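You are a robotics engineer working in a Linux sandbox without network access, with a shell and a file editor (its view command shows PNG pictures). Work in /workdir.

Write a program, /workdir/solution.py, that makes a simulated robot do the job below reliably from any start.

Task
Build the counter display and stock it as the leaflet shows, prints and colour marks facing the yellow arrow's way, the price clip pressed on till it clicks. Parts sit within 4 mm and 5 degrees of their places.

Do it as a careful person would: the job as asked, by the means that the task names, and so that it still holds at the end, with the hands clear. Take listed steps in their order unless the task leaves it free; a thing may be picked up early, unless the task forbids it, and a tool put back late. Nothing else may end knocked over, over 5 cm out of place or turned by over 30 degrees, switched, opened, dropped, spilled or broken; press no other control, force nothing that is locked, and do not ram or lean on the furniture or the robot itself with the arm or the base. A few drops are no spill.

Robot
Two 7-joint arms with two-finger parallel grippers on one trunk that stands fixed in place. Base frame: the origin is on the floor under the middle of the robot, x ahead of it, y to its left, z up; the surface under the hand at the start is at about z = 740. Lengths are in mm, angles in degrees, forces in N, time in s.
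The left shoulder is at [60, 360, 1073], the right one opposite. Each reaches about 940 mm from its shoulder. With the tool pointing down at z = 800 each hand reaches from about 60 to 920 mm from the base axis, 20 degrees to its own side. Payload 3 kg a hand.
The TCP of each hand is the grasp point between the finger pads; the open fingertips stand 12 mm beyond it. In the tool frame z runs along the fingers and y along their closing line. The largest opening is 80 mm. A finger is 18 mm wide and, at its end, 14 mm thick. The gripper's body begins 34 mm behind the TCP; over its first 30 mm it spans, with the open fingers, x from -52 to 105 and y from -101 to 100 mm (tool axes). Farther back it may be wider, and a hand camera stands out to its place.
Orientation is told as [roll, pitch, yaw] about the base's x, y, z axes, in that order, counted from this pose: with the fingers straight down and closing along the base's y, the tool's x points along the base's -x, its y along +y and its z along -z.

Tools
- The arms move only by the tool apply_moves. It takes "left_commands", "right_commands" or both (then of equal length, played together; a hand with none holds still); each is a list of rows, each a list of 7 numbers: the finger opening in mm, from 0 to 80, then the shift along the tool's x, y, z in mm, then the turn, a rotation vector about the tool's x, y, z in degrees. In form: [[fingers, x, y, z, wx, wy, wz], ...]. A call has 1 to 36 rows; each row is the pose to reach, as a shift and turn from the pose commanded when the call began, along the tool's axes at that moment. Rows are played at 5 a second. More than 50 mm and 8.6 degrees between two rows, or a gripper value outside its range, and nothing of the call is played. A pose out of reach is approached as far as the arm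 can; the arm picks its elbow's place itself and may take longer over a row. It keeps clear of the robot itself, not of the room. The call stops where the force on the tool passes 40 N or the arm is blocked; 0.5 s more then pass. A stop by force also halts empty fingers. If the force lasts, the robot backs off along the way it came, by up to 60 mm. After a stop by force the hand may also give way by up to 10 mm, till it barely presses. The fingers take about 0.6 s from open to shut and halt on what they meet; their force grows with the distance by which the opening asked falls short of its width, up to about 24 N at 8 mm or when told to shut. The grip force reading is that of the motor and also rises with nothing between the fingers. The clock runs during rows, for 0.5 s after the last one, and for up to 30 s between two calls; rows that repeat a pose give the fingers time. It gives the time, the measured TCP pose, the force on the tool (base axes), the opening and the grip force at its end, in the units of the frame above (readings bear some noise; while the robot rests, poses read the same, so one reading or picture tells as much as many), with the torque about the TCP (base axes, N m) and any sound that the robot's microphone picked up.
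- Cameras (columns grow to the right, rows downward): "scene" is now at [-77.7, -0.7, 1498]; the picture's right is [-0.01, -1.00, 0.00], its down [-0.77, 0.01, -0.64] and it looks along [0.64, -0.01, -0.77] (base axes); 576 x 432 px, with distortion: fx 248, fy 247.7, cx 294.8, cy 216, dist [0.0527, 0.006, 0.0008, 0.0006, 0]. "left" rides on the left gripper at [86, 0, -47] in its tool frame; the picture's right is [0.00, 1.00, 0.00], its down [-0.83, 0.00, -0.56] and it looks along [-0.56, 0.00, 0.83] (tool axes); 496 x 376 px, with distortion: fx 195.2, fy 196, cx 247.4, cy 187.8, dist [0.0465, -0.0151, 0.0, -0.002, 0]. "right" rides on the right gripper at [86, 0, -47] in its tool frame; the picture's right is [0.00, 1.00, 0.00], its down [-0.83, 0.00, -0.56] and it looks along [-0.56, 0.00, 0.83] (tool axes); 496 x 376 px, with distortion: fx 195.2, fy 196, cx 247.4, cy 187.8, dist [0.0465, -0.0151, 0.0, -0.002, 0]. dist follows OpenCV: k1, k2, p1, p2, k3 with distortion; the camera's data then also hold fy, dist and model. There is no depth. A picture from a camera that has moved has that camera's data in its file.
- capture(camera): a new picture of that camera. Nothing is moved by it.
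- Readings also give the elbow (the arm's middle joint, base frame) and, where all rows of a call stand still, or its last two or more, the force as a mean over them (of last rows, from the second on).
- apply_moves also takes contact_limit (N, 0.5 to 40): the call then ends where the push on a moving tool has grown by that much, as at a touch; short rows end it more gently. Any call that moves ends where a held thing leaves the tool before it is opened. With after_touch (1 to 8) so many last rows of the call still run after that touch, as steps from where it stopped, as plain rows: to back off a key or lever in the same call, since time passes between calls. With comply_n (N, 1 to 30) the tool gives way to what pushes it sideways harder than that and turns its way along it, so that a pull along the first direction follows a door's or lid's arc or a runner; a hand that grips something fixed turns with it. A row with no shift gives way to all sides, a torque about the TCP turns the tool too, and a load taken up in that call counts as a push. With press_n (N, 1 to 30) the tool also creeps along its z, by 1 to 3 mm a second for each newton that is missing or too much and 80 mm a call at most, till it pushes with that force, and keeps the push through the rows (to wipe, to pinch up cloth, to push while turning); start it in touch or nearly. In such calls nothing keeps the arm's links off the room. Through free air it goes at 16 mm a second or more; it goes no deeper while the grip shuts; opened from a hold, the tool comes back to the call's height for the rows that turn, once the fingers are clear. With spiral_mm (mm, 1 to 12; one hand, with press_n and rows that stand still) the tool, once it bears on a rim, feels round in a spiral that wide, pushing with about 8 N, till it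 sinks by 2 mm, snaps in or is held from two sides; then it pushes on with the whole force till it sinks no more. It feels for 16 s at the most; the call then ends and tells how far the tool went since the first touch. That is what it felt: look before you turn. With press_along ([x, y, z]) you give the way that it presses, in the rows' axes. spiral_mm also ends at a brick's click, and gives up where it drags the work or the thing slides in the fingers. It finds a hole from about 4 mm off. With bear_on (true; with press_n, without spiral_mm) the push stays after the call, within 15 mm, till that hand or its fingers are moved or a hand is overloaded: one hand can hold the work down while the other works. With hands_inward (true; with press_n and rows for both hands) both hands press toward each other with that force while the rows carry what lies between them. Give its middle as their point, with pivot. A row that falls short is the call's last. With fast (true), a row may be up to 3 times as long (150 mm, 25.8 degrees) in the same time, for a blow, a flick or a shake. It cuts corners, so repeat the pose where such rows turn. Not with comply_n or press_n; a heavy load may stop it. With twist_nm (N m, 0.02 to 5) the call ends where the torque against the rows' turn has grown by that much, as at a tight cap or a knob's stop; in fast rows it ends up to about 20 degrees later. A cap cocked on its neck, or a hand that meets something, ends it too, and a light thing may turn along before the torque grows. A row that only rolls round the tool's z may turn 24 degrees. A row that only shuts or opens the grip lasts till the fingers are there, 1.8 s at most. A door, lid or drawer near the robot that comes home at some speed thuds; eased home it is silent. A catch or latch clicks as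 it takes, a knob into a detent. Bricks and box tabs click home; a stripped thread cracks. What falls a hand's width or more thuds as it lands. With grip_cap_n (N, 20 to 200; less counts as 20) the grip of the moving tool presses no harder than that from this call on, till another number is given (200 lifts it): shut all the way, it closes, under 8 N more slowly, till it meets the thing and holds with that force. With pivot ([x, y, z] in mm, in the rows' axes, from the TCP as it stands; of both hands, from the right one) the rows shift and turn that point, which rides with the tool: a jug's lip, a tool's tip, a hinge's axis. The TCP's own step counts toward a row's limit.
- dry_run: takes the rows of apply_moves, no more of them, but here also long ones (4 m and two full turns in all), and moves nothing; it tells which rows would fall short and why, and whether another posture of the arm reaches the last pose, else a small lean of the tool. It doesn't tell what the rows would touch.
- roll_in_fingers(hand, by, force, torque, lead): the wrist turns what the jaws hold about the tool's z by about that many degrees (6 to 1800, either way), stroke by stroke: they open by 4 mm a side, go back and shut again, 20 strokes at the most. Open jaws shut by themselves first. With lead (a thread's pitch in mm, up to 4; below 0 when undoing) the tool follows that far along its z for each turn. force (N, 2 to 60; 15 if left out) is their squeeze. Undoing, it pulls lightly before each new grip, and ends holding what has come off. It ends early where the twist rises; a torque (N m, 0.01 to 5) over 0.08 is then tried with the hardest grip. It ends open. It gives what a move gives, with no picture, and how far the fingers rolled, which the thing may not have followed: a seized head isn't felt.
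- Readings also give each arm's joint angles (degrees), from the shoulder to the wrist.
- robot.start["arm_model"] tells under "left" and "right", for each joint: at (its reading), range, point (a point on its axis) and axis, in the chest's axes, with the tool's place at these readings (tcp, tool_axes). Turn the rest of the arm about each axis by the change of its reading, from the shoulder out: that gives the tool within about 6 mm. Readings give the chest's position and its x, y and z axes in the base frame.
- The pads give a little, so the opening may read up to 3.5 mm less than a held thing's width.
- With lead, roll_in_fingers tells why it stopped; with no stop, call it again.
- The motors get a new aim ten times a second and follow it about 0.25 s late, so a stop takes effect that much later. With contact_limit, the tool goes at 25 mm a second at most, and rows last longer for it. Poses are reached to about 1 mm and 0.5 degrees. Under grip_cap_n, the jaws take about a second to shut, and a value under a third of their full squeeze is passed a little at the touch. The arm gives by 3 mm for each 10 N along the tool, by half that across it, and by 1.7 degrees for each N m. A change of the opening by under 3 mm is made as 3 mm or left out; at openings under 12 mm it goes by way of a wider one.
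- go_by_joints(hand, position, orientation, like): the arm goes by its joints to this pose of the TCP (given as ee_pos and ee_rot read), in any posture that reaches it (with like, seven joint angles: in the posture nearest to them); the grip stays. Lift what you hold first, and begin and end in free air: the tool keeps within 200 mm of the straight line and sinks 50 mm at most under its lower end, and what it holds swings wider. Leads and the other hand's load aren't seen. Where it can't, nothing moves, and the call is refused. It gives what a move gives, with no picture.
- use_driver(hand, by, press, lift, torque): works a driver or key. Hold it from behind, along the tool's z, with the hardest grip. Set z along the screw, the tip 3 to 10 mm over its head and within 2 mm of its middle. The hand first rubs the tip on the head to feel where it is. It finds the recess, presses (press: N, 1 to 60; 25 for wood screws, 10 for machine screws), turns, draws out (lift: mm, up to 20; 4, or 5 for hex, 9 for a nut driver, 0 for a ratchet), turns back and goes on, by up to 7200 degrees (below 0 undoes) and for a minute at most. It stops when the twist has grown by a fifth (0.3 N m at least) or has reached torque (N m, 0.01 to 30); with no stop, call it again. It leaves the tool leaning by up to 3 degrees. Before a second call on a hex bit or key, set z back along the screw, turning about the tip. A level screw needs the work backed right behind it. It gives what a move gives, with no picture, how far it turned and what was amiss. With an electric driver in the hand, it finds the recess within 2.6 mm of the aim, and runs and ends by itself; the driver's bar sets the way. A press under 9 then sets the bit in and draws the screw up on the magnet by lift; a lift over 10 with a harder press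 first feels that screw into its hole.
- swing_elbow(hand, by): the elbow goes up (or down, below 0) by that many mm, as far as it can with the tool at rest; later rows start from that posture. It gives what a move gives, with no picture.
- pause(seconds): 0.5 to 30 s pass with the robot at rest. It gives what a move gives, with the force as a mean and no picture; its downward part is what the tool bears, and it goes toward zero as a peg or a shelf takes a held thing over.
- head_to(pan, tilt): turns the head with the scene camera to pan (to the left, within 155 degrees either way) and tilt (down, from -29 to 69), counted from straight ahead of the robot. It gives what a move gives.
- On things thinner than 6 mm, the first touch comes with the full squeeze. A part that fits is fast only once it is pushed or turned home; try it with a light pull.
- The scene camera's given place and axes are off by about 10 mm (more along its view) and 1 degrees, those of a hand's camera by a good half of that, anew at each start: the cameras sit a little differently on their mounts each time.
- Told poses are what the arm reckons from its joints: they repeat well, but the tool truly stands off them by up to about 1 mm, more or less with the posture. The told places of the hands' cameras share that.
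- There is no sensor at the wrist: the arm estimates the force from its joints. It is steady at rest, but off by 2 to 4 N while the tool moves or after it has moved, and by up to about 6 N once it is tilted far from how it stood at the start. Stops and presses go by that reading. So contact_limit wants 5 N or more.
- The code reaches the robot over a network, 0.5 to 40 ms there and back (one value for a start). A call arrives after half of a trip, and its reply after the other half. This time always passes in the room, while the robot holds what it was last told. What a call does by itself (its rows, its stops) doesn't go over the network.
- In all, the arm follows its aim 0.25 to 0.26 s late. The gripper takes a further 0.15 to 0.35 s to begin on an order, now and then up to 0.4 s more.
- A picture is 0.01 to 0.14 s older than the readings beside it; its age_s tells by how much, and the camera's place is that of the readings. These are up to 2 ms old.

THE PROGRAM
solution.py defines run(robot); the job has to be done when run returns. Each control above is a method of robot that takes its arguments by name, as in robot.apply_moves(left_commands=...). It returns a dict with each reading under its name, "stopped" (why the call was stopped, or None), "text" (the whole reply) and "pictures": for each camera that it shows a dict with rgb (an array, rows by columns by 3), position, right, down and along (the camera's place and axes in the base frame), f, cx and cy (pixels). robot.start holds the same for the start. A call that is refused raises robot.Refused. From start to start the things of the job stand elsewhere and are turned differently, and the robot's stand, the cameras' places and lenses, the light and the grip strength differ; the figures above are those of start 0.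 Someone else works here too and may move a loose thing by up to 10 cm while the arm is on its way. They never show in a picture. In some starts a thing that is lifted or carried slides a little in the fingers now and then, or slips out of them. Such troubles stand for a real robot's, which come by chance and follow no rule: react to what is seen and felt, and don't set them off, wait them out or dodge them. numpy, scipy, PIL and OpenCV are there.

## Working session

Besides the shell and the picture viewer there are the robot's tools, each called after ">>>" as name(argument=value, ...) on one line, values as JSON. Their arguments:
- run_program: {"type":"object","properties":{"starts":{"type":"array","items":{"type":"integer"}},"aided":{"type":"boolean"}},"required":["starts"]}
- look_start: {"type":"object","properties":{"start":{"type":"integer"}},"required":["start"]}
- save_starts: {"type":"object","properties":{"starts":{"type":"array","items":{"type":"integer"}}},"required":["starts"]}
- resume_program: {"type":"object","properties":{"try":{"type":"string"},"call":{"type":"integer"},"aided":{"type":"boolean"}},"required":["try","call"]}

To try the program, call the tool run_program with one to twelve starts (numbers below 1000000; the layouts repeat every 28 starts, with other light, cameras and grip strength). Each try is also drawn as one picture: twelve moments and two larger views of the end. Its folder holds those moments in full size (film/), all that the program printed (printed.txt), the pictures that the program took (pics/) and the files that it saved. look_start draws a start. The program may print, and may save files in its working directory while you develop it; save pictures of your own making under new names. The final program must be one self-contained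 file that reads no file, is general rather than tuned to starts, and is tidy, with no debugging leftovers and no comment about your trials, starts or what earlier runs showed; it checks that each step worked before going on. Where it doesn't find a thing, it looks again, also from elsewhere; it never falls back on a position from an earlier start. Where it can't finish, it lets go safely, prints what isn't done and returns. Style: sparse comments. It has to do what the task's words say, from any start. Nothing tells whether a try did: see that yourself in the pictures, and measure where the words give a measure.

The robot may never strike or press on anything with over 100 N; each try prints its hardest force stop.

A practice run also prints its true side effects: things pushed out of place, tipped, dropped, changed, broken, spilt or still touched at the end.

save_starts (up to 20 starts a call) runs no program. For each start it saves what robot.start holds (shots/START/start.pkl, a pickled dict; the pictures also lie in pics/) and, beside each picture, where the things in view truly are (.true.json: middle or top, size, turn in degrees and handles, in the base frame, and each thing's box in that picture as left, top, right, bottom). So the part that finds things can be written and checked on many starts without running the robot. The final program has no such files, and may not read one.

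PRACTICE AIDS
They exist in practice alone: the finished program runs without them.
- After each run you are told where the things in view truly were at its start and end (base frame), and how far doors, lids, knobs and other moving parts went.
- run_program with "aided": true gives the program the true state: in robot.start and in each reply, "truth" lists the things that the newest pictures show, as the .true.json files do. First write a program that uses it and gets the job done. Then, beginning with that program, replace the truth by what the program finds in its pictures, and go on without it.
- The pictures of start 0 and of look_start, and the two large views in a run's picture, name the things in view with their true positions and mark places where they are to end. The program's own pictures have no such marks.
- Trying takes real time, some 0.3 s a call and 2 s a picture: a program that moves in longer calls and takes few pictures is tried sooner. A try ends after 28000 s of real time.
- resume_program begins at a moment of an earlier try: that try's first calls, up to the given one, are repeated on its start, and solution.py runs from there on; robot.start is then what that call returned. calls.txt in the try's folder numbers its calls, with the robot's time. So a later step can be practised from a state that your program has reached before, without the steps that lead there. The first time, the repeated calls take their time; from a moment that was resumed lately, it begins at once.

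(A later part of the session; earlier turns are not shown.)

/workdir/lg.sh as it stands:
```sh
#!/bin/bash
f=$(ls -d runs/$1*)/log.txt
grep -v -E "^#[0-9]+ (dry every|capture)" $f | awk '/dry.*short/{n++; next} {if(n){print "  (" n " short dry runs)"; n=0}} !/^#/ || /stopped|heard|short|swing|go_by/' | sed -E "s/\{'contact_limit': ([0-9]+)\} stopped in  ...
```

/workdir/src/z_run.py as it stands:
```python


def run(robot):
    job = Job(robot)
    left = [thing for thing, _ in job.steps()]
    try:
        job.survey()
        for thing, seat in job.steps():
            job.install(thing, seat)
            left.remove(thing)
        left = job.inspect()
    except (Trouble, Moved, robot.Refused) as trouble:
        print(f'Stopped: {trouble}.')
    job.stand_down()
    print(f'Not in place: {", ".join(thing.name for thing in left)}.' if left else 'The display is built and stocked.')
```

```bash
cd /workdir && ./lg.sh 071_start293 170 | sed -n '/== step 11/,$p' | grep -v "search\|turns\|tumbled" | head -80
```

```text
== step 11 green serum call 481
 plan green serum right 0.9 (0.0 0.0 70.5 | 0.0 -18.0 0.0) of 47
 recheck green serum 0.60 [0.2 0. 0. 0. 0. 0. ]
#494 apply r t825 n29 [473.1, -264.6, 973.0] [120.7, -18.0, -0.1] w 0.0 F [1.2, -0.7, 0.6] stopped in row 10 (right hand): the held thing left the tool; the commanded pos
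 MOVED the green serum has left the fingers
 found green serum 941 0.36 0.59 (469.9 -290.8 760.5 | 33.1 -0.4 -0.2) askew
 found green serum 3052 0.43 0.57 (469.9 -290.6 760.8 | 30.3 -0.4 -0.1) askew
 plan green serum right 0.9 (0.0 0.0 70.5 | 0.0 -18.0 0.0) of 47
 recheck green serum 0.55 [-0.7 0.6 -0.4 0.1 0. -0.1]
#521 apply r t871 n24 [489.7, -176.7, 973.1] [108.4, -18.0, 0.0] w 0.0 F [0.3, -0.7, -0.4] stopped in row 14 (right hand): the held thing left the tool; the commanded pos
 MOVED the green serum has left the fingers
 found green serum 1430 0.55 0.71 (521.7 -193.5 763.1 | 90.8 0.0 90.0) 
 found green serum 2497 0.53 0.61 (521.9 -193.5 763.1 | 90.9 0.0 90.0) 
 TROUBLE there is no way to take the green serum
 found green serum 1510 0.57 0.68 (522.0 -193.4 763.1 | 90.7 0.0 90.0) 
 found green serum 2559 0.54 0.59 (522.1 -193.3 763.1 | 90.8 -0.0 90.0) 
 TROUBLE there is no way to take the green serum
 found green serum 1524 0.57 0.68 (522.0 -193.2 763.1 | 90.8 0.0 90.0) 
 found green serum 2595 0.52 0.60 (522.1 -193.1 763.1 | 90.8 -0.0 90.0) 
 TROUBLE there is no way to take the green serum
 found green serum 1468 0.57 0.67 (522.2 -193.1 763.1 | 90.6 -0.0 90.0) 
 found green serum 2704 0.56 0.60 (522.2 -193.0 763.1 | 90.6 0.0 90.0) 
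 TROUBLE there is no way to take the green serum
 found green serum 1366 0.56 0.64 (522.1 -193.1 763.1 | 90.6 0.0 90.0) 
 found green serum 2401 0.53 0.57 (522.1 -193.1 763.1 | 90.7 0.0 90.0) 
 TROUBLE there is no way to take the green serum
FAIL Trouble('there is no way to take the green serum') ease:2705 < fetch:2718 < install:2749 < run:2869
```

```bash
cd /workdir && cat src/j_job.py
```

```text
# ---------------------------------------------------------------- the job

MOST_GOES = 14
MOST_TROUBLES = 5


class Job(Handler):
    rack_eased = False

    def spanning(self, y, entry, rest):
        """The pose of a part that joins the wings: it meets them at one height and comes to rest at another."""
        left, right = sorted((apply(wing.pose, [0, y, entry]) for wing in self.wings),
                             key=lambda point: point @ self.base.pose[:3, 0])
        return frame(*(left + right)[:2] / 2, TABLE + FLOOR + rest, heading(right - left))

    def steps(self):
        """The parts in the leaflet's order, each with its seat."""
        base, wings, card = self.base, self.wings, (1, 0.7, 1, 1.5, 0.4, 0.3)
        yield self.clip, Seat(lambda: base.pose @ frame(0, -108.6, 39), 21, [base], (2, 0.4, 1, 1, 1, 0.3), 15.5)
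        for wing, side in zip(wings, (-1, 1)):
            yield wing, Seat(lambda s=side: base.pose @ frame(s * SIDE, 11.9, FLOOR), 32, [base],
                             (0.6, 0.8, 0.7, 0.3, 1.5, 0.3))
        yield self.brace, Seat(lambda: self.spanning(82.5, 89, 40), 49, [base, *wings], card, aside=5)
        for kind, (y, z) in STEPS.items():
            yield self.part[f'{kind} tier'], Seat(lambda y=y, z=z: self.spanning(y, z + 26, z), 26, [base, *wings],
                                                  (1.5, 1, 0.7, 0.3, 0.3, 0.4), aside=-8 * (kind == 'cream'))
        for kind, (colour, x) in itertools.product(('cream', 'serum', 'lip balm'), POCKETS.items()):
            tier = self.part[f'{kind} tier']
            yield self.part[f'{colour} {kind}'], Seat(lambda t=tier, x=x: t.pose @ frame(x, 0, 6), 20, [base, *self.tiers],
                                                      (0.8, 0.8, 1.5, 2, 2, 2))
        yield self.header, Seat(lambda: self.spanning(63.5, 200, 147), 53, [base, *wings, *self.tiers], card)
        yield self.part['topper'], Seat(lambda: self.header.pose @ frame(75, 0, 99), 26, [base, self.header],
                                        (1.5, 0.7, 1.5, 2, 2, 1.5), 21.5)

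    def ways(self, thing, goal):
        """Ways to take a thing to its goal, each with one plan for every hand that holds it."""
        ways = [(plan,) for plan in self.plans(thing, goal) if plan.cost < 15]
        upright = thing.pose[2, 2] > 0.99 and not thing.askew
        return ways if ways or upright else self.relays(thing, goal)

    def slide(self, thing, plans):
        """Moves the rack, or a card along its slot, by gripping or by pushing it."""
        obstacles = self.obstacles(thing)
        plans = [plan for plan in sorted(plans, key=lambda plan: plan.cost) if self.clearance(
            plan.arm, [plan.pick @ plan.grasp.pose, plan.place @ plan.grasp.pose], obstacles, plan.grasp.opening) > 2]
        plan = self.choose(thing, plans, 0)
        if not plan:
            return False
        arm, host = plan.arm, thing.host
        by = (plan.place - plan.pick)[:3, 3] @ self.rack.pose[:3, :3] * [1, 1, 0]
        self.make_room(arm, [plan.place @ plan.grasp.pose])
        self.grip(thing, arm, plan.grasp, plan.pick)
        by, start = self.rack.pose[:3, :3] @ by, arm.aim
        things = {t: t.pose for t in self.with_contents(thing)}
        slack = 0 if arm.held else PUSH_GAP * by / np.linalg.norm(by)
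        lift = 2 if host and arm.held else 0
        end = shifted(start, by + slack)
        self.move(arm, raised(start, lift), raised(end, lift), end, step=5, rest=0, bearing=True, contact_limit=18)
        gone = (arm.pose - start)[:3, 3] * [1, 1, 0] - slack
        self.move(arm, shifted(arm.aim, -0.5 * slack), bearing=True)
        self.let_go(arm, plan.grasp.opening)
        thing.host = host
        for t, pose in things.items():
            t.pose = shifted(pose, gone)
        return True

    def rerack(self, thing, plans):
        """Lifts a card out of the rack and sets it in again."""
        plan = self.choose(thing, sorted(plans, key=lambda plan: plan.cost))
        if not plan:
            return False
        self.grip(thing, plan.arm, plan.grasp, plan.pick)
        self.lift(plan.arm)
        self.set_in_rack(plan.arm, plan.grasp, plan.place)
        return True

    def cost_of(self, thing, goal):
        return min((way[0].cost for way in self.ways(thing, goal)), default=np.inf)

    def slide_header(self, thing, goal):
        """The header stands in the hand's way in the rack; it can slide along its slot."""
        header, start = self.header, self.header.pose
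        if header not in self.things or header.host is not self.rack or thing is header:
            return False
        now, before, plans = apply(inv(self.rack.pose), start[:3, 3])[0], self.cost_of(thing, goal), []
        # Once it has left one of the rack's combs, it would catch on that one and drag the rack.
        slides = abs(now) < 76
        for x in (-100, 100, -88, -80, 80, -74):
            header.pose = end = self.rack.pose @ frame(x)
            clear = header.corners[:, 0].min() > self.left.shoulder[0] + 100
            after = self.cost_of(thing, goal) if clear and abs(x - now) > 15 else np.inf
            header.pose = start
            if after < before - 1:
                grasps = grasps_of('header') + pushing_grasps(np.sign(x - now)) * int(slides)
                plans += [plan._replace(cost=plan.cost + after) for plan in self.plans(header, end, grasps)]
        return self.slide(header, plans) if slides else self.rerack(header, plans)

    def ease_rack(self, thing, goal):
        """The display stands in the hand's way at the rack; the rack can give a little."""
        rack, start, plans = self.rack, thing.pose, []
        if thing.host is not rack or self.rack_eased:
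            return False
        before = self.cost_of(thing, goal)
        for far, way in itertools.product((25, 38), (90, 60, 120, 30, 150)):
            by = far * (rack.pose @ frame(yaw=way))[:3, 0]
            thing.pose = shifted(start, by)
            after = self.cost_of(thing, goal)
            thing.pose = start
            if after < before - 1:
                plans += [plan._replace(cost=plan.cost + after + far / 10)
                          for plan in self.plans(rack, shifted(rack.pose, by))]
        self.rack_eased = self.slide(rack, plans)
        return self.rack_eased

    def draw_out(self, thing, goal):
        """Draws a thing that lies flat with the fingertips to where there is room to grip it."""
        flat = abs(thing.pose[2, :2]).max() > 0.95 and not thing.round and not thing.host
        plan = flat and self.choose(thing, self.drags(thing, goal), 0)
        if not plan:
            return False
        arm = plan.arm
        self.make_room(arm, [plan.place @ plan.grasp.pose])
        pose = self.approach(thing, arm, plan.grasp, plan.pick)
        if abs(self.lower(arm, raised(pose, -7), [(0, 12)], 5) - 7) < 3:
            pressed = raised(arm.pose, -1.3)
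            self.move(arm, pressed, bearing=True)
            self.move(arm, shifted(pressed, (plan.place - plan.pick)[:3, 3]), step=4, bearing=True, contact_limit=25)
            thing.pose = shifted(thing.pose, (arm.pose - pressed)[:3, 3] * [1, 1, 0])
        self.move(arm, raised(arm.aim, 50), step=12)
        thing.sure = False
        return True

    def move_aside(self, thing, goal):
        """Sets a thing down where it can be gripped as its goal needs."""
        if not thing.goods and thing not in self.tiers:
            return False
        stops = (spot @ frame(yaw=yaw) for spot in self.free_spots(thing) for yaw in range(0, 360, 45))
        if thing in self.tiers:
            on_tray = (self.tray.pose @ frame(0, y, 0, yaw) for y in (66, 90, 120) for yaw in (0, 180))
            others = self.obstacles(thing)
            stops = itertools.chain((stop for stop in on_tray
                                     if gap_between(blocks_of([thing.at(raised(stop, 4))]), others) > 3), stops)
        return self.carry(thing, self.by_way_of(thing, goal, stops))

    def carry(self, thing, plans):
        plan = self.choose(thing, plans)
        if not plan:
            return False
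        self.grip(thing, plan.arm, plan.grasp, plan.pick)
        self.lift(plan.arm)
        self.set_down(plan.arm, plan.grasp.opening, plan.place)
        return True

    def lay_out(self, thing, _):
        """Takes a fallen thing out into the open."""
        if thing.host or thing.pose[2, 2] > 0.99 or not self.carry(thing, self.lay_outs(thing)):
            return False
        thing.sure, thing.askew = False, not thing.resting(thing.pose)
        return True

    def look_again(self, thing, _):
        if thing.host or thing.examined:
            return False
        self.examine(thing)
        return True

    def clear_around(self, thing, _):
        """Sets aside the nearest of the loose things that stand around a thing."""
        gaps = {t: gap_between(blocks_of([t]), blocks_of([thing]), 200) for t in self.things
                if t is not thing and not t.host and (t.goods or t in self.tiers)}
        for other in sorted((t for t in gaps if gaps[t] < 100), key=gaps.get):
            spots = (spot for spot in self.free_spots(other)
                     if np.linalg.norm(spot[:3, 3] - thing.middle) > 90 + thing.shape.radius + other.shape.radius)
            plans = [plan for spot in itertools.islice(spots, 8)
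                     for plan in self.plans(other, spot @ frame(yaw=heading(other.pose[:, 0])))]
            if self.carry(other, sorted(plans, key=lambda plan: plan.cost)):
                return True
        return False

    def ease(self, thing, goal, uses):
        """Does something to make a thing easier to take. What has been done again and again comes last."""
        remedies = (self.move_aside, self.draw_out, self.slide_header, self.ease_rack, self.look_again, self.lay_out,
                    self.clear_around)
        for remedy in sorted(remedies, key=lambda remedy: uses[remedy] // 4):
            if remedy(thing, goal):
                uses[remedy] += 1
                return
        raise Trouble(f'there is no way to take the {thing.name}')

    def fetch(self, thing, seat, uses):
        """Gets a thing into the hand that can put it in. Gives that hand's grasp and the thing's spin, or None."""
        if thing not in self.things:
            self.look_for(thing)
        elif not thing.host and not thing.sure:
            self.examine(thing)
        goal = seat.goal()
        ways = self.ways(thing, goal)
        direct = all(len(way) == 1 for way in ways)
        first = self.choose(thing, [way[0] for way in ways], seat.depth + HOVER if direct else 2)
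        if not first:
            self.ease(thing, goal, uses)
            return None
        last = next(way[-1] for way in ways if way[0] is first)
        self.grip(thing, first.arm, first.grasp, first.pick)
        self.lift(first.arm)
        if last is not first:
            self.hand_over(first.arm, first.grasp.opening, last.arm, last.grasp, first.place)
        return last.arm, last.grasp, inv(goal) @ last.place

    def in_place(self, thing, seat, views):
        """Whether these views show a thing in its seat."""
        things = [thing, *(host for host in seat.hosts if host in self.things)]
        support, count = fit(views, things, self.freedoms(things), self.things, (6, 3))[thing]
        log('  placed',thing.name,'%.2f/%d'%(support,count))
        return (support > 0.2 or count < 15) and self.sits(thing, seat, 1.2)

    def install(self, thing, seat):
        """Gets a thing into its seat. After a setback, what is in doubt is looked for before the next go."""
        hold = doubted = None
        troubles, uses, self.base.reviewed = 0, collections.Counter(), False
        for _ in range(MOST_GOES):
            try:
                if hold:
                    self.swing_out(hold[0])
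                else:
                    self.put_back()
                if doubted:
                    before = doubted.pose
                    self.look_for(doubted)
                    doubted.reviewed |= before is not None and apart(before, doubted.pose)[0] < 5
                    doubted = None
                hold = hold or self.fetch(thing, seat, uses)
                if hold:
                    arm, grasp, spin = hold
                    self.insert(arm, grasp, seat, spin)
                    if (self.in_place(thing, seat, [self.picture(arm)]) or thing is self.clip
                            or self.in_place(thing, seat, self.review(thing))):
                        return
                    raise Moved(thing, 'is not in its place')
            except Moved as moved:
                log('  MOVED',moved)
                print(f'Looking again, as {moved}.')
                doubted = moved.thing
            except Trouble as trouble:
                log('  TROUBLE',trouble)
                troubles += 1
                if troubles == MOST_TROUBLES:
                    raise
                print(f'Trying again, as {trouble}.')
                doubted = doubted or (self.base if hold and hold[0].held else thing)
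                # A grasp that keeps failing is given up for another.
                if hold and troubles % 2 == 0 and (self.home.host is self.rack if thing.card else not seat.hook):
                    arm, grasp, spin = hold
                    arm.misses += [seat.goal() @ spin @ grasp.pose] * 2
                    hold = None
            hold = hold if hold and hold[0].held else None
        raise Trouble(f'the {thing.name} does not get to its place')

    def inspect(self):
        """Looks at the display from the front, and closely at any part in doubt. Gives those not in their places."""
        points = grid_of(self.base.pose, (-120, 0, 120), (-110, 70), (40, 250))
        views = []
        for arm in self.arms:
            self.park(self.other(arm))
            views.append(self.look(arm, points, 290, azimuth=heading(self.base.pose[:, 1]) - 35 * arm.side, dip=42))
        parts = self.with_contents(self.base)
        supports = fit(views, parts, self.freedoms(parts), self.things, (5, 3))
        log('  inspect',' '.join('%s %.2f/%d'%(t.name[:8],*r) for t,r in supports.items()))
        doubtful = [(thing, seat) for thing, seat in self.steps()
                    if (supports[thing][0] < 0.15 and supports[thing][1] > 30) or not self.sits(thing, seat, 1.2)]
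        return [thing for thing, seat in doubtful if not self.in_place(thing, seat, self.review(thing))]

    def stand_down(self):
        """Puts down whatever is held and takes both hands away."""
        try:
            self.put_back()
        except (Trouble, Moved) as trouble:
            print(f'Not put back, as {trouble}.')
        for arm in self.arms:
            if arm.held:
                self.lower(arm, at_height(arm.aim, TABLE + 10), [], 6)
                self.let_go(arm, min(80, arm.width + 14))
        for arm in self.arms:
            try:
                self.park(arm)
            except Trouble as trouble:
                print(f'Not clear, as {trouble}.')
```

```bash
cd /workdir && cat src/h_plan.py
```

```text
# ---------------------------------------------------------------- choosing how to hold things

Grasp = collections.namedtuple('Grasp', 'pose width opening cost touch', defaults=(False,))
Plan = collections.namedtuple('Plan', 'cost arm grasp pick place')
LEANS = (0, 15, -15, 30, -30, 45, -45)
PUSH_GAP = 7.0


def from_above(places, yaws, width, opening, leans=LEANS, cost=0.0):
    return [Grasp(tool(x, y, z, yaw, lean), width, opening, cost + extra + (lean / 32) ** 2)
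            for x, y, z, extra in places for yaw in yaws for lean in leans]


@functools.cache
def grasps_of(name):
    """Ways to hold a part, in its own frame."""
    if name.endswith('wing'):
        return from_above([(0, 63.5, 187, 0), (0, 63.5, 195, 2.5)], (90, -90), 4, 15)
    if name in ('header', 'brace'):
        top = 100 if name == 'header' else 56
        places = [(x, 0, top - deep, (x / 50) ** 2 + risk) for deep, risk in ((14, 0), (8, 1.2), (2, 5))
                  for x in (0, -20, 20, -40, 40, -60, 55, *((65, -75, 75) if name == 'brace' else ()))]
        return from_above(places, (0, 180), 4, 22, (*LEANS, 8, -8), 0.7) + from_above(places[:5], (0, 180), 4, 34)
    if name == 'topper':
        return from_above([(0, -3.9, 19, 0), (0, -3.9, 24, 2)], (0, 180), 3, 22)
    if name == 'rack':
        return from_above([(x, y, 15, 0) for x in (-50, 50) for y in (17.5, 52.5)], (90, -90), 16, 32, LEANS[:3])
    if name == 'clip':
        return from_above([(x, 0, -2, abs(x) / 6) for x in (0, -12, 12, -24, 24)], (0, 180), 10.6, 26)
    if name.endswith('tier'):
        across = from_above([(x, 0, 23.5, (x / 35) ** 2) for x in (0, -20, 20, -40, 40)], (0, 180), 46, 52, LEANS[:5])
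        web = {'cream tier': 28.4, 'serum tier': 42.2, 'lip balm tier': 42.4}[name]
        return across + from_above([(x, 0, 24, 0) for x in (-33, 33)], (90, -90), web, web + 9, (0, 8, -8), 20)
    width, depth, height = SIZES[name.split(' ', 1)[1]]
    sides = [(90, width), (-90, width), (0, depth), (180, depth)] if 'serum' not in name else [(0, 17.8)]
    most = 7.5 if 'serum' in name else 11
    ways = [(lean, deep, 0) for lean in (0, 9, -9, 18, -18, 30, -30) for deep in (most, 4.5)]
    ways += [(lean, most, back) for lean in (40, -40, 50, -50) for back in (0, 5, 9)]
    return [Grasp(tool(0, 0, height - deep, yaw, lean) @ frame(0, 0, -back), size, size + 14,
                  ((lean + 8) / 32) ** 2 + back / 6 + (most - deep) / 4) for yaw, size in sides for lean, deep, back in ways]


def lying_grasps(face_up):
    """Ways to hold the price clip by its width: by its whole face, or by the lip on its back."""
    side, width = (frame(0, 2.3, -11.5, roll=90), 23) if face_up else (frame(0, -1.2, -7.25, roll=-90), 14.5)
    return [Grasp(side @ tool(x, 0, tip_depth(lean), yaw, lean), width, width + 8, (lean / 25) ** 2 + (46 - abs(x)) / 15,
                  not face_up) for x in (-46, 46, -36, 36) for yaw in (0, 180) for lean in LEANS[:5]]


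def pressing_grasps(thing):
    """Ways to set both fingertips on a lying thing, one behind the other along its length."""
    middle = apply(thing.pose, {'clip': [0, 0, -7.25], 'wing': [0, 20, 45]}.get(thing.name[-4:], thing.shape.middle))
    top = inv(thing.pose) @ frame(*middle[:2], middle[2] + 2 if thing.card else thing.corners[:, 2].max(), thing.bearing)
    turns = range(-75, 91, 15) if thing.card or thing.name == 'topper' else (0, 3, -3, 6, -6, 10, -10)
    xs = [x for x in (0, -15, 15, -30, 30) if abs(x) < thing.shape.radius - 26]
    return [Grasp(top @ tool(x, 0, 0, yaw + turn, lean) @ frame(9 * np.sign(lean), 0, -12), 24, 24,
                  (lean / 25) ** 2 + abs(x) / 30 + min(abs(turn), 10) / 20)
            for x, yaw, turn, lean in itertools.product(xs, (90, -90), turns, (0, 5, -5, 12, -12, 22, -22, 35, -35))]


def pushing_grasps(way):
    """Ways to set the shut fingers before one end of the header."""
    return from_above([(-way * (137 + PUSH_GAP), 0, 98, 4)], (90, -90), 0, 0)


def handles_of(name):
    """Blocks of a part that the fingers can span, each with the axis along which they close, some with a turn."""
    if name.endswith('wing'):
        return [((-2, 2, 54.1, 72.9, 140, 168), 1), ((-2, 2, -29.5, -9.5, 0, 98), 0), ((-2, 2, -93, 94, 0, 36), 0),
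                ((-2, 2, -8, 4, 0, 72), 2), ((-2, 2, 19.5, 39.5, 110, 129), 1), ((-2, 2, -29.5, -9.5, 74, 93), 1),
                ((-2, 2, -58, -45, 0, 36), 2), ((-2, 2, 54.1, 72.9, 40, 200), 0)]
    if name in ('header', 'brace'):
        edges = ((-95, 95, -2, 2, 0, 56), 2) if name == 'brace' else ((87, 123, -2, 2, 96, 110), 0)
        return [((-123, 123, -2, 2, 0, 100 if name == 'header' else 56), 1), edges]
    if name == 'topper':
        return [*(((-27.8, 27.8, -5.4, -2.4, -4, 4), 0, 0, pitch) for pitch in range(0, 180, 15)),
                ((-10, 10, 0, 5.5, -25, -2), 0), ((-22, 22, -5.4, -2.4, 2, 22), 1)]
    if name == 'clip':
        return [((-55, 55, -5.3, -2.2, -23, 0), 2), ((-55, 55, 2.2, 5.3, -14.5, 0), 2), ((-55, 55, -5.3, 5.3, -14.5, 0), 1)]
    if name.endswith('tier'):
        return [((-105, 105, -23, 23, 0, 26), axis) for axis in (1, 2)]
    width, depth, height = np.multiply(SIZES[name.split(' ', 1)[1]], [0.5, 0.5, 1])
    if name.endswith('serum'):
        return [((-4, 4, -13.8, 13.8, 0, 52), 1)]
    return [((-width, width, -depth, depth, 0, height), axis) for axis in range(2 + (height < 75))]


def way_up(pose):
    """The steepest way out of a grasp that keeps the fingers beside what they span."""
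    way = UP - pose[2, 1] * pose[:3, 1]
    return way / np.linalg.norm(way)


def tip_depth(lean):
    return 12 * np.cos(np.radians(lean)) + 9 * abs(np.sin(np.radians(lean)))


def spins_of(thing, pose):
    """The turns about its own axis that make no difference to a thing, as far as they keep its y level."""
    if not thing.round:
        return [frame()]
    return [frame(yaw=heading(pose[2, :2]) + yaw) for yaw in range(0, 360, 30 if abs(pose[2, 2]) > 0.99 else 180)]


class Planner(Survey):
    """Chooses hands and grasps that are free and in reach at both ends of a move."""

    def access(self, arm, pose, opening, obstacles):
        """The cost of coming down to a hand pose; infinite if that can't be done."""
        spare = np.hypot(*(apply(pose, [0, 0, -150]) - self.other(arm).shoulder)[:2]) - 205
        if pose[2, 2] > -0.55 or abs(pose[2, 1]) > 0.65 or spare < 1:
            return np.inf
        gap = self.clearance(arm, [pose], obstacles, opening)
        if gap < 1.2:
            return np.inf
        over = shifted(pose, 55 * way_up(pose))
        joints, strain = arm.posture(pose)
        strain = max(strain, arm.posture(over)[1])
        if strain > 4 or self.clearance(arm, [pose, over], obstacles, opening, enough=1.2) < 1.2:
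            return np.inf
        room = gap_between(blocks_of([arm.forearm(joints)]), obstacles)
        if room < -3:
            return np.inf
        crossing = max(0, -pose[1, 3] * arm.side - 50) / 150
        failed = sum(6 * (apart(pose, miss)[0] < 12 and apart(pose, miss)[1] < 20) for miss in arm.misses)
        return strain + 3 / gap + (40 / spare) ** 2 + max(0, 30 - room) / 10 + crossing + failed + 8 * abs(pose[2, 1])

    def options(self, thing, pose, pairs, without=()):
        """For each (arm, grasp) that can hold the thing in this pose: the cost, and the pose with its best spin."""
        obstacles = self.obstacles(thing, *without)
        out = {}
        for number, (arm, grasp) in pairs.items():
            cost, best = min(((self.access(arm, pose @ spin @ grasp.pose, grasp.opening, obstacles), pose @ spin)
                              for spin in spins_of(thing, pose)), key=lambda option: option[0])
            if cost < np.inf:
                out[number] = cost, best
        return out

    def pairs(self, thing, grasps=None):
        own = Thing('', thing.shape, frame())
        grasps = [g for g in (grasps_of(thing.name) if grasps is None else grasps)
                  if gap_between(blocks_of([Thing('', palm_shape(), g.pose)]), blocks_of([own])) > 2]
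        return dict(enumerate(itertools.product(self.arms, grasps)))

    def plans(self, thing, goal, grasps=None, start=None):
        """Ways to take a thing straight to a goal, the best first."""
        pairs = self.pairs(thing, grasps)
        picks = self.options(thing, thing.pose if start is None else start, pairs)
        places = self.options(thing, goal, {n: pairs[n] for n in picks})
        return sorted((Plan(picks[n][0] + places[n][0] + pairs[n][1].cost, *pairs[n], picks[n][1], places[n][1])
                       for n in places), key=lambda plan: plan.cost)

    def feasible(self, thing, plan, hover=30):
        """Whether there is a free way for the whole of a plan, and the arm can follow it. Without hover the thing slides."""
        arm, grasp = plan.arm, plan.grasp
        pick, place = plan.pick @ grasp.pose, plan.place @ grasp.pose
        there = next(self.routes(arm, arm.aim, shifted(pick, 50 * way_up(pick)), self.around(arm), grasp.opening), None)
        onward = self.routes(arm, raised(pick, 10), raised(place, hover), self.around(arm, thing), grasp.width,
                             (thing, inv(grasp.pose))) if hover else [[]]
        return there and any(self.in_reach(arm, [*there, pick, *way, place]) for way in itertools.islice(onward, 2))

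    def choose(self, thing, plans, hover=30):
        """The first plan that works out; an arm that is twisted or finds no way sets out from its place of rest."""
        first, second = ([plan for plan in plans if (plan.arm is plans[0].arm) == same] for same in (True, False))
        for count, plan in enumerate(first[:4] + second[:4] + first[:4] + first[4:16:2] + second[4:16:2]):
            self.park(self.other(plan.arm))
            if plan.arm.wound > 35 or count >= len(first[:4]):
                self.park(plan.arm)
            if self.feasible(thing, plan, hover):
                log('  plan',thing.name,plan.arm.name,'%.1f'%plan.cost,pstr(plan.grasp.pose@DOWN),'of',len(plans))
                return plan
        return None

    def bare(self, place, radius=55):
        """Whether the first pictures showed nothing but table top around a place."""
        points = np.c_[np.vstack([circle(*place, radius, 12), circle(*place, radius / 2, 6)]), np.full(18, TABLE)]
        for view in self.overviews:
            pixels = view.project(points)
            fits = agreement(logarithm(view.sample(pixels[None])[0]), logarithm(PALETTE[MATERIAL['table']]))
            if view.inside(pixels).all() and np.percentile(fits, 15) > 0.45:
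                return True
        return False

    def free_spots(self, thing):
        """Places on the table with room for a hand around them, the nearest first."""
        fixtures = Thing('', Shape(self.bench.shape.prisms[1:]), self.bench.pose)
        obstacles = blocks_of([fixtures, *(t for t in self.things if t is not thing)])
        room = Shape([box(-1, 1, -1, 1, 0, 130, 'hand')])
        places = np.mgrid[330:900:40, -640:640:40].reshape(2, -1).T
        places = list(places[within(self.table, places, thing.shape.radius + 25)])
        places.sort(key=lambda p: np.linalg.norm(p - thing.middle[:2]) + 0.7 * np.linalg.norm(p - self.base.middle[:2]))
        need = max(thing.shape.radius + 25, 70)
        for place in places:
            if gap_between(blocks_of([Thing('', room, frame(*place, TABLE))]), obstacles, 200) > need and self.bare(place):
                yield frame(*place, TABLE)

    def by_way_of(self, thing, goal, stops):
        """Plans that set a thing down upright at one of the stops, from where another grasp can take it to its goal."""
        pairs = self.pairs(thing)
        picks, places = self.options(thing, thing.pose, pairs), self.options(thing, goal, pairs)
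        plans = []
        for count, stop in enumerate(stops):
            if not picks or (len(plans) > 6 and count > 16) or count > 120:
                break
            best = sorted(picks, key=lambda n: picks[n][0] + pairs[n][1].cost)[:10]
            firsts = self.options(thing, stop, {n: pairs[n] for n in best})
            best = sorted(places, key=lambda n: places[n][0] + pairs[n][1].cost)[:14]
            seconds = self.options(thing, stop, {n: pairs[n] for n in best}) if firsts else {}
            onward = min((seconds[n][0] + places[n][0] + pairs[n][1].cost for n in seconds), default=None)
            if seconds:
                plans += [Plan(picks[n][0] + firsts[n][0] + pairs[n][1].cost + onward, *pairs[n], picks[n][1], firsts[n][1])
                          for n in firsts]
        return sorted(plans, key=lambda plan: plan.cost)

    def lay_outs(self, thing):
        """Plans that lay a fallen thing flat in an open place, by whatever grasp there is room for."""
        start = thing.pose @ spins_of(thing, thing.pose)[0]
        pairs = self.pairs(thing, self.any_grasps(thing, start))
        picks = self.options(thing, start, pairs)
        pairs = {n: pairs[n] for n in sorted(picks, key=lambda n: picks[n][0] + pairs[n][1].cost)[:12]}
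        rests = lying(thing.shape, (0, 0), (180, 0), *ON_SIDES)
        rest = thing.centred(max(rests, key=lambda rest: rest[2, :3] @ start[2, :3]))
        ahead = heading((start @ inv(rest))[:, 0])
        plans = []
        for spot, turn in itertools.product(itertools.islice(self.free_spots(thing), 12 * bool(pairs)), (0, 45, -45)):
            place = spot @ frame(yaw=ahead + turn) @ rest
            plans += [Plan(picks[n][0] + cost + pairs[n][1].cost + abs(turn) / 90, *pairs[n], picks[n][1], place)
                      for n, (cost, _) in self.options(thing, raised(place, 3), pairs).items()]
        return sorted(plans, key=lambda plan: plan.cost)

    def meeting(self, giver, first, taker, second):
        """The best pose in the air, with its cost, for two hands to hold a thing at once by these grasps."""
        way = [second.pose @ frame(0, 0, -back) for back in (0, 20, 40)]
        givers = blocks_of([giver.hand(first.pose, first.opening), giver.hand(first.pose @ frame(0, 0, -25), first.opening)])
        gap = gap_between(givers, blocks_of([taker.hand(pose, second.opening) for pose in way]))
        if gap < 5:
            return np.inf, None
        down, across = first.pose[:3, 2] + second.pose[:3, 2], (second.pose[:3, 2] - first.pose[:3, 2]) * giver.side
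        level = np.eye(4)
        level[:3, :3] = Rotation.align_vectors([-UP, [0, 1, 0]], [down, across])[0].as_matrix()
        options = [(np.inf, None)]
        for x, yaw, pitch in itertools.product((480, 580), (0, 20, -20), (0, -20)):
            pose = frame(x, 0, 1010, yaw, pitch) @ level
            strain = giver.posture(pose @ first.pose)[1] + taker.posture(pose @ second.pose)[1]
            options.append((strain + 15 / gap + abs(yaw) / 100, pose))
        return min(options, key=lambda option: option[0])

    def any_grasps(self, thing, lie, around=None):
        """Ways to hold a thing from above however it lies, each as deep as there is room for the fingers."""
        around = around or [self.bench, *(t for t in self.things if t is not thing)]
        obstacles, grasps = blocks_of([*around, thing.at(lie)]), []
        for block, axis, *turned in handles_of(thing.name):
            pose = lie @ frame(0, 0, 0, *turned)
            low, high = np.reshape(block, (3, 2)).T
            size, closing = high - low, pose[:3, axis]
            if abs(closing[2]) > 0.6:
                continue
            spots = [[(a + b) / 2] if i == axis or b - a < 30 else np.linspace(a + 10, b - 10, int(b - a) // 32 + 2)
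                     for i, (a, b) in enumerate(zip(low, high))]
            opening = min(80, size[axis] + 11)
            for spot, side, lean in itertools.product(itertools.product(*spots), (1, -1), (0, 15, -15, 28, -28, 42, -42)):
                turn = tool(0, 0, 0, heading(side * closing) - 90, 0, np.degrees(np.arcsin(side * closing[2])))
                hand = shifted(turn @ frame(pitch=lean), apply(pose, spot))
                reach = 12 + abs(hand[:3, 2] @ pose[:3, :3]) @ np.minimum(size / 2, 10)
                for hold in (*np.arange(min(reach, 18), 3, -1.5), 2.4):
                    backed = hand @ frame(0, 0, hold - reach)
                    if self.clearance(self.left, [backed], obstacles, opening) > 1.3:
                        off = np.hypot(*(apply(lie, thing.shape.middle) - hand[:3, 3])[:2])
                        cost = (lean / 32) ** 2 + 12 / hold + (off / 70) ** 2
                        grasps.append(Grasp(inv(lie) @ backed, size[axis], opening, cost, hold < 4.5))
                        break
        return grasps

    def first_grasps(self, thing, pose, around=None):
        if thing is self.clip and not thing.askew:
            return lying_grasps(pose[2, 1] < 0)
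        return self.any_grasps(thing, pose, around)

    def relays(self, thing, goal, start=None):
        """Pairs of plans that take a lying thing up with one hand and to its goal with the other."""
        start = thing.pose if start is None else start
        start = start @ spins_of(thing, start)[0]
        firsts, seconds = self.pairs(thing, self.first_grasps(thing, start)), self.pairs(thing)
        picks = self.options(thing, start, firsts)
        places = self.options(thing, goal, seconds) if picks else {}
        pairs = sorted((picks[m][0] + firsts[m][1].cost + places[n][0] + seconds[n][1].cost, m, n)
                       for m in picks for n in places if firsts[m][0] is not seconds[n][0])
        found = []
        for cost, m, n in pairs[:12000]:
            if len(found) > 7 and cost + 2 > found[4][0].cost:
                break
            extra, pose = self.meeting(*firsts[m], *seconds[n])
            if extra < 6:
                cost += extra
                found.append((Plan(cost, *firsts[m], picks[m][1], pose), Plan(cost, *seconds[n], pose, places[n][1])))
                found.sort(key=lambda relay: relay[0].cost)
        return found

    def drags(self, thing, goal):
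        """Plans that draw a lying thing over the top it lies on, to where it can be taken up."""
        obstacles, others = self.obstacles(thing), blocks_of([t for t in self.things if t is not thing])
        level = self.bench.at(frame(*thing.middle[:2] - [200, 0], self.floor(thing.middle[None, :2])[0]))
        pairs = self.pairs(thing, pressing_grasps(thing))
        takes = self.pairs(thing, self.first_grasps(thing, thing.pose, [level]))
        starts = self.options(thing, thing.pose, pairs)
        starts = {n: starts[n][0] + pairs[n][1].cost for n in starts}
        pairs = {n: pairs[n] for n in sorted(starts, key=starts.get)[:16]}

        def gap(shift):
            return gap_between(blocks_of([thing.at(shifted(thing.pose, shift + 4 * UP))]), others)

        plans = []
        for far, side, turn in itertools.product(range(30, 200, 10), (0, 180), (0, 6, -6, 14, -14, 30, -30, 60, -60, 90)):
            way = frame(yaw=thing.bearing + side + turn)
            end = shifted(thing.pose, far * way[:3, 0])
            under = thing.middle + apply(way, [(0, 0, 0), (far + 20, 0, 0), (far, 15, 0), (far, -15, 0)])
            if (len(plans) > 20 or np.ptp(self.floor(under[:, :2])) or not within(self.table, under).all()
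                    or min(gap(d * way[:3, 0]) for d in range(far, 0, -8)) < min(2, gap(0) - 0.5)):
                continue
            picks = self.options(thing, shifted(thing.pose, (0.9 * far - 5) * way[:3, 0]), takes)
            if not picks:
                continue
            cost = min(picks[n][0] + takes[n][1].cost for n in picks) + far / 100 + abs(turn) / 60
            found = [Plan(starts[n] + last + 2 * cost, *pairs[n], thing.pose, end)
                     for n, (last, _) in self.options(thing, end, pairs).items() if self.clearance(
                         pairs[n][0], [pose @ pairs[n][1].pose for pose in (thing.pose, end)], obstacles, 24) > 2]
            if found and self.relays(thing, goal, end):
                plans += sorted(found, key=lambda plan: plan.cost)[:3]
        return sorted(plans, key=lambda plan: plan.cost)
```

```bash
cd /workdir && cat dev.py; cat cfg.py; cat build.py | head -60
```

```text
import warnings; warnings.filterwarnings('ignore','Gimbal')
import glob, pickle, time, json
from tools import sv, grid, shots, ld
for f in sorted(glob.glob('/workdir/src/[a-y]_*.py')): exec(compile(open(f).read(),f,'exec'))
np.set_printoptions(precision=2,suppress=True,linewidth=170)
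T0=ConvexHull(rectangle(200,1000,-750,750))
def tpose(r,h): return frame(*r[h+'_ee_pos'],*r[h+'_ee_rot'][::-1])@DOWN
def mkview(p,mount=None,read=None,cam=None,table=None):
    r=read or p['read']; cam=cam or p['cam']
    hands=[Thing(h,hand_shape(round(r[h+'_grip_width'])),tpose(r,h)) for h in('left','right')]
    return View(p,cam,np.eye(4) if mount is None else mount,hands,table or T0)
def overlay(v,things,others=(),k=2,crop=None,flip=True):
    e=Edges(v,things,[o for o in others if o not in things],3,2.0)
    im=cv2.resize(np.clip(v.image,0,255).astype('u1'),None,fx=k,fy=k,interpolation=cv2.INTER_CUBIC)
    m=(e.strength*np.exp(-.5*(e.place/.8)**2)).max(1,initial=0)
    for p,q in zip(e.pixels,m): cv2.circle(im,tuple(int(round(c)) for c in (p+.5)*k-.5),0 if k<3 else 1,(0,255,0) if q>.3 else (255,0,0),-1)
    if crop is not None: im=im[int(crop[1]*k):int(crop[3]*k),int(crop[0]*k):int(crop[2]*k)]
    return im[::-1,::-1] if flip and v.camera!='scene' else im
def render(v,things):
    px=np.mgrid[0:v.size[1],0:v.size[0]].reshape(2,-1).T[:,::-1].astype(float)
    d,o,m,f=cast(v.pose[:3,3],v.rays(px),things+v.hands)
    return shade(m,f).reshape(v.size[1],v.size[0],3).astype('u1'),m.reshape(v.size[::-1]),f[:,2].reshape(v.size[::-1])
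def pstr(P):
    r=Rotation.from_matrix(P[:3,:3]).as_euler('xyz',degrees=True)
    return '(%.1f %.1f %.1f | yaw %.2f p %.2f r %.2f)'%(*P[:3,3],r[2],r[1],r[0])
def fitdims(builder,kw,things,views,others,iters=3,prior=1.5):
    """fit builder's keyword dims given poses"""
    kw=dict(kw); names=list(kw)
    for it in range(iters):
        sh=[builder(i,**kw) for i in range(len(things))]
        for t,s in zip(things,sh): t.shape=s
        sets=[Edges(v,things,[o for o in others if o not in things],4,2.5) for v in views]
        J=[]
        alt=[[builder(i,**dict(kw,**{n:kw[n]+ (.002 if abs(kw[n])<1 and kw[n]!=0 else .05)})) for i in range(len(things))] for n in names]
        for e in sets:
            j=np.zeros((len(e.owner),len(names)))
            for i,t in enumerate(things):
                r=e.owner==i
                for k in range(len(names)):
                    en=alt[k][i].ends[e.edge[r]]; P=en[:,0]+e.share[r,None]*(en[:,1]-en[:,0])
                    j[r,k]=((e.view.project(apply(t.pose,P))-e.pixels[r])*e.normal[r]).sum(1)/.05*prior
            J.append(j)
        st,m,inf=settle(np.vstack(J),np.vstack([e.strength for e in sets]),np.vstack([e.place for e in sets]),np.zeros(len(names)),np.zeros(len(names)),3)
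        for n,s in zip(names,st): kw[n]+=s*prior*(.04 if abs(kw[n])<1 and kw[n]!=0 else 1)
    for i,t in enumerate(things): t.shape=builder(i,**kw)
    print(things[0].name,', '.join('%s=%.2f(%.2f)'%(n,kw[n],s) for n,s in zip(names,np.sqrt(np.diag(np.linalg.inv(inf)))*prior)),'match %.2f'%m.mean())
    return kw
def defaults(f):
    import inspect
    return {k:p.default for k,p in inspect.signature(f).parameters.items() if p.default is not inspect._empty}
LOG=[]
def log(*a): LOG.append(' '.join(map(str,a)))
class Fake:
    class Refused(Exception): pass
    def __init__(s,st): s.start=st
    def dry_run(s,**k): return {'text':''}
def truth(s): return json.load(open(f'/workdir/shots/{s%28}/pics/000_scene.true.json'))['things']
def off(P,mid,T,name):
    c=[t for t in T if t['name']==name]; m=apply(P,mid)
    if not c: return None
    t=min(c,key=lambda t:np.linalg.norm(m-t['centre'])); return np.r_[m-t['centre'],wrap(heading(P[:,0])-t['yaw'])]
def pics(run): return [pickle.load(open(f,'rb')) for f in sorted(glob.glob(f'/workdir/runs/{run}/p[0-9]*.pkl'))]
def pic(run,i): return pickle.load(open(f'/workdir/runs/{run}/p{i:03d}.pkl','rb'))
def show(run,idx,cols=4,k=.7,name='a'): grid(name,[pic(run,i)['rgb'][::-1,::-1] for i in idx],cols,k,labels=list(idx))

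def offline(run,tag,last=None):
    run=sorted(glob.glob(f'/workdir/runs/{run}*'))[0]
    st=pickle.load(open(f'{run}/state_{tag}.pkl','rb')); s0=ld(0)
    start={**s0,**st.get('last',{}),**(last or {})}
    J=Job(Fake(start))
    for n,p,h,pl,*su in st['things']: J.put(J.part[n],p,h and J.part[h],pl); J.part[n].askew=(su+[False,False])[1]
    L=J.part['leaflet']
    if L.pose[2,2]>.99: L.pose=L.pose@frame(0,0,5,roll=-30.7)
    for a,s in zip(J.arms,st['arms']): a.mount,a.camera,a.asked,a.aim,a.moves=s
    for a,(n,g,w) in zip(J.arms,st.get('held',[])): a.held,a.grip,a.width=n and J.part[n],g,w
    J.overviews=[]; J.table=st.get('table',J.table); J.bench.pose=frame(*J.tray.pose[:2,3]-[228,0],TABLE); J.table=ConvexHull(np.maximum(J.table.points,[J.tray.pose[0,3]-208,-np.inf]))
    for a,(im,p) in zip(J.arms,st['over']):
        v=View(s0['pictures'][a.name],a.name,np.eye(4),[],J.table); v.image,v.pose=im,p; J.overviews.append(v)
    return J
def sight_state(run,n):
    """J, arm, hosts, views, truth for a dumped sight"""
    run=sorted(glob.glob(f'/workdir/runs/{run}*'))[0]; d=pickle.load(open(f'{run}/sight_{n:03d}.pkl','rb')); J=offline(run.split('/')[-1],0); J.things=[]
    for nm,p,h,pl in d['things']: J.put(J.part[nm],p,h and J.part[h],pl)
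    arm=getattr(J,d['arm']); views=[]
    for a,p,j in zip(J.arms,d['poses'],d['joints']): a.pose,a.joints=p,j
    arm.held,arm.grip=J.part[d['held']],d['grip']
    if abs(d['shape']-1).max()>1e-6: arm.held.shape=joined((arm.held.usual,np.diag([*d['shape'],1])))
    for i in range(n-d['nv'],n):
        p=pickle.load(open(f'{run}/p{i:03d}.pkl','rb'))
        for a in J.arms: a.opening=p['read'][a.name+'_grip_width']
        a=getattr(J,p['cam']); o=J.other(a); views.append(View(p,a.name,a.mount,[a.hand(),o.hand(),o.forearm(o.joints)],J.table))
    return J,arm,[J.part[h] for h in d['hosts']],views,p['truth'],d
def zoom(v,things,others,at,w=60,k=4):
    c=v.project(at); x0,y0=int(np.clip(c[0]-w,0,v.size[0]-2*w)),int(np.clip(c[1]-w,0,v.size[1]-2*w))
    return overlay(v,things,others,k,(x0,y0,x0+2*w,y0+2*w))
RESUME=None; STOP=99; SEED=5; DROP=()
import sys,glob,re
src=''.join(open(f).read() for f in sorted(glob.glob('/workdir/src/[a-y]_*.py')))
if len(sys.argv)>1: src+=open('/workdir/devrun.py').read()+''.join(open(f).read() for f in sys.argv[1:])
else:
    src+=open('/workdir/src/z_run.py').read()
    src=re.sub(r'(?m)^ *log[(_].*\n','',src); src=re.sub(r'(?m)^( *)r=',r'\1',src)
open('/workdir/solution.py','w').write(src); compile(src,'solution.py','exec'); print(len(src.split('\n')),'lines')
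```

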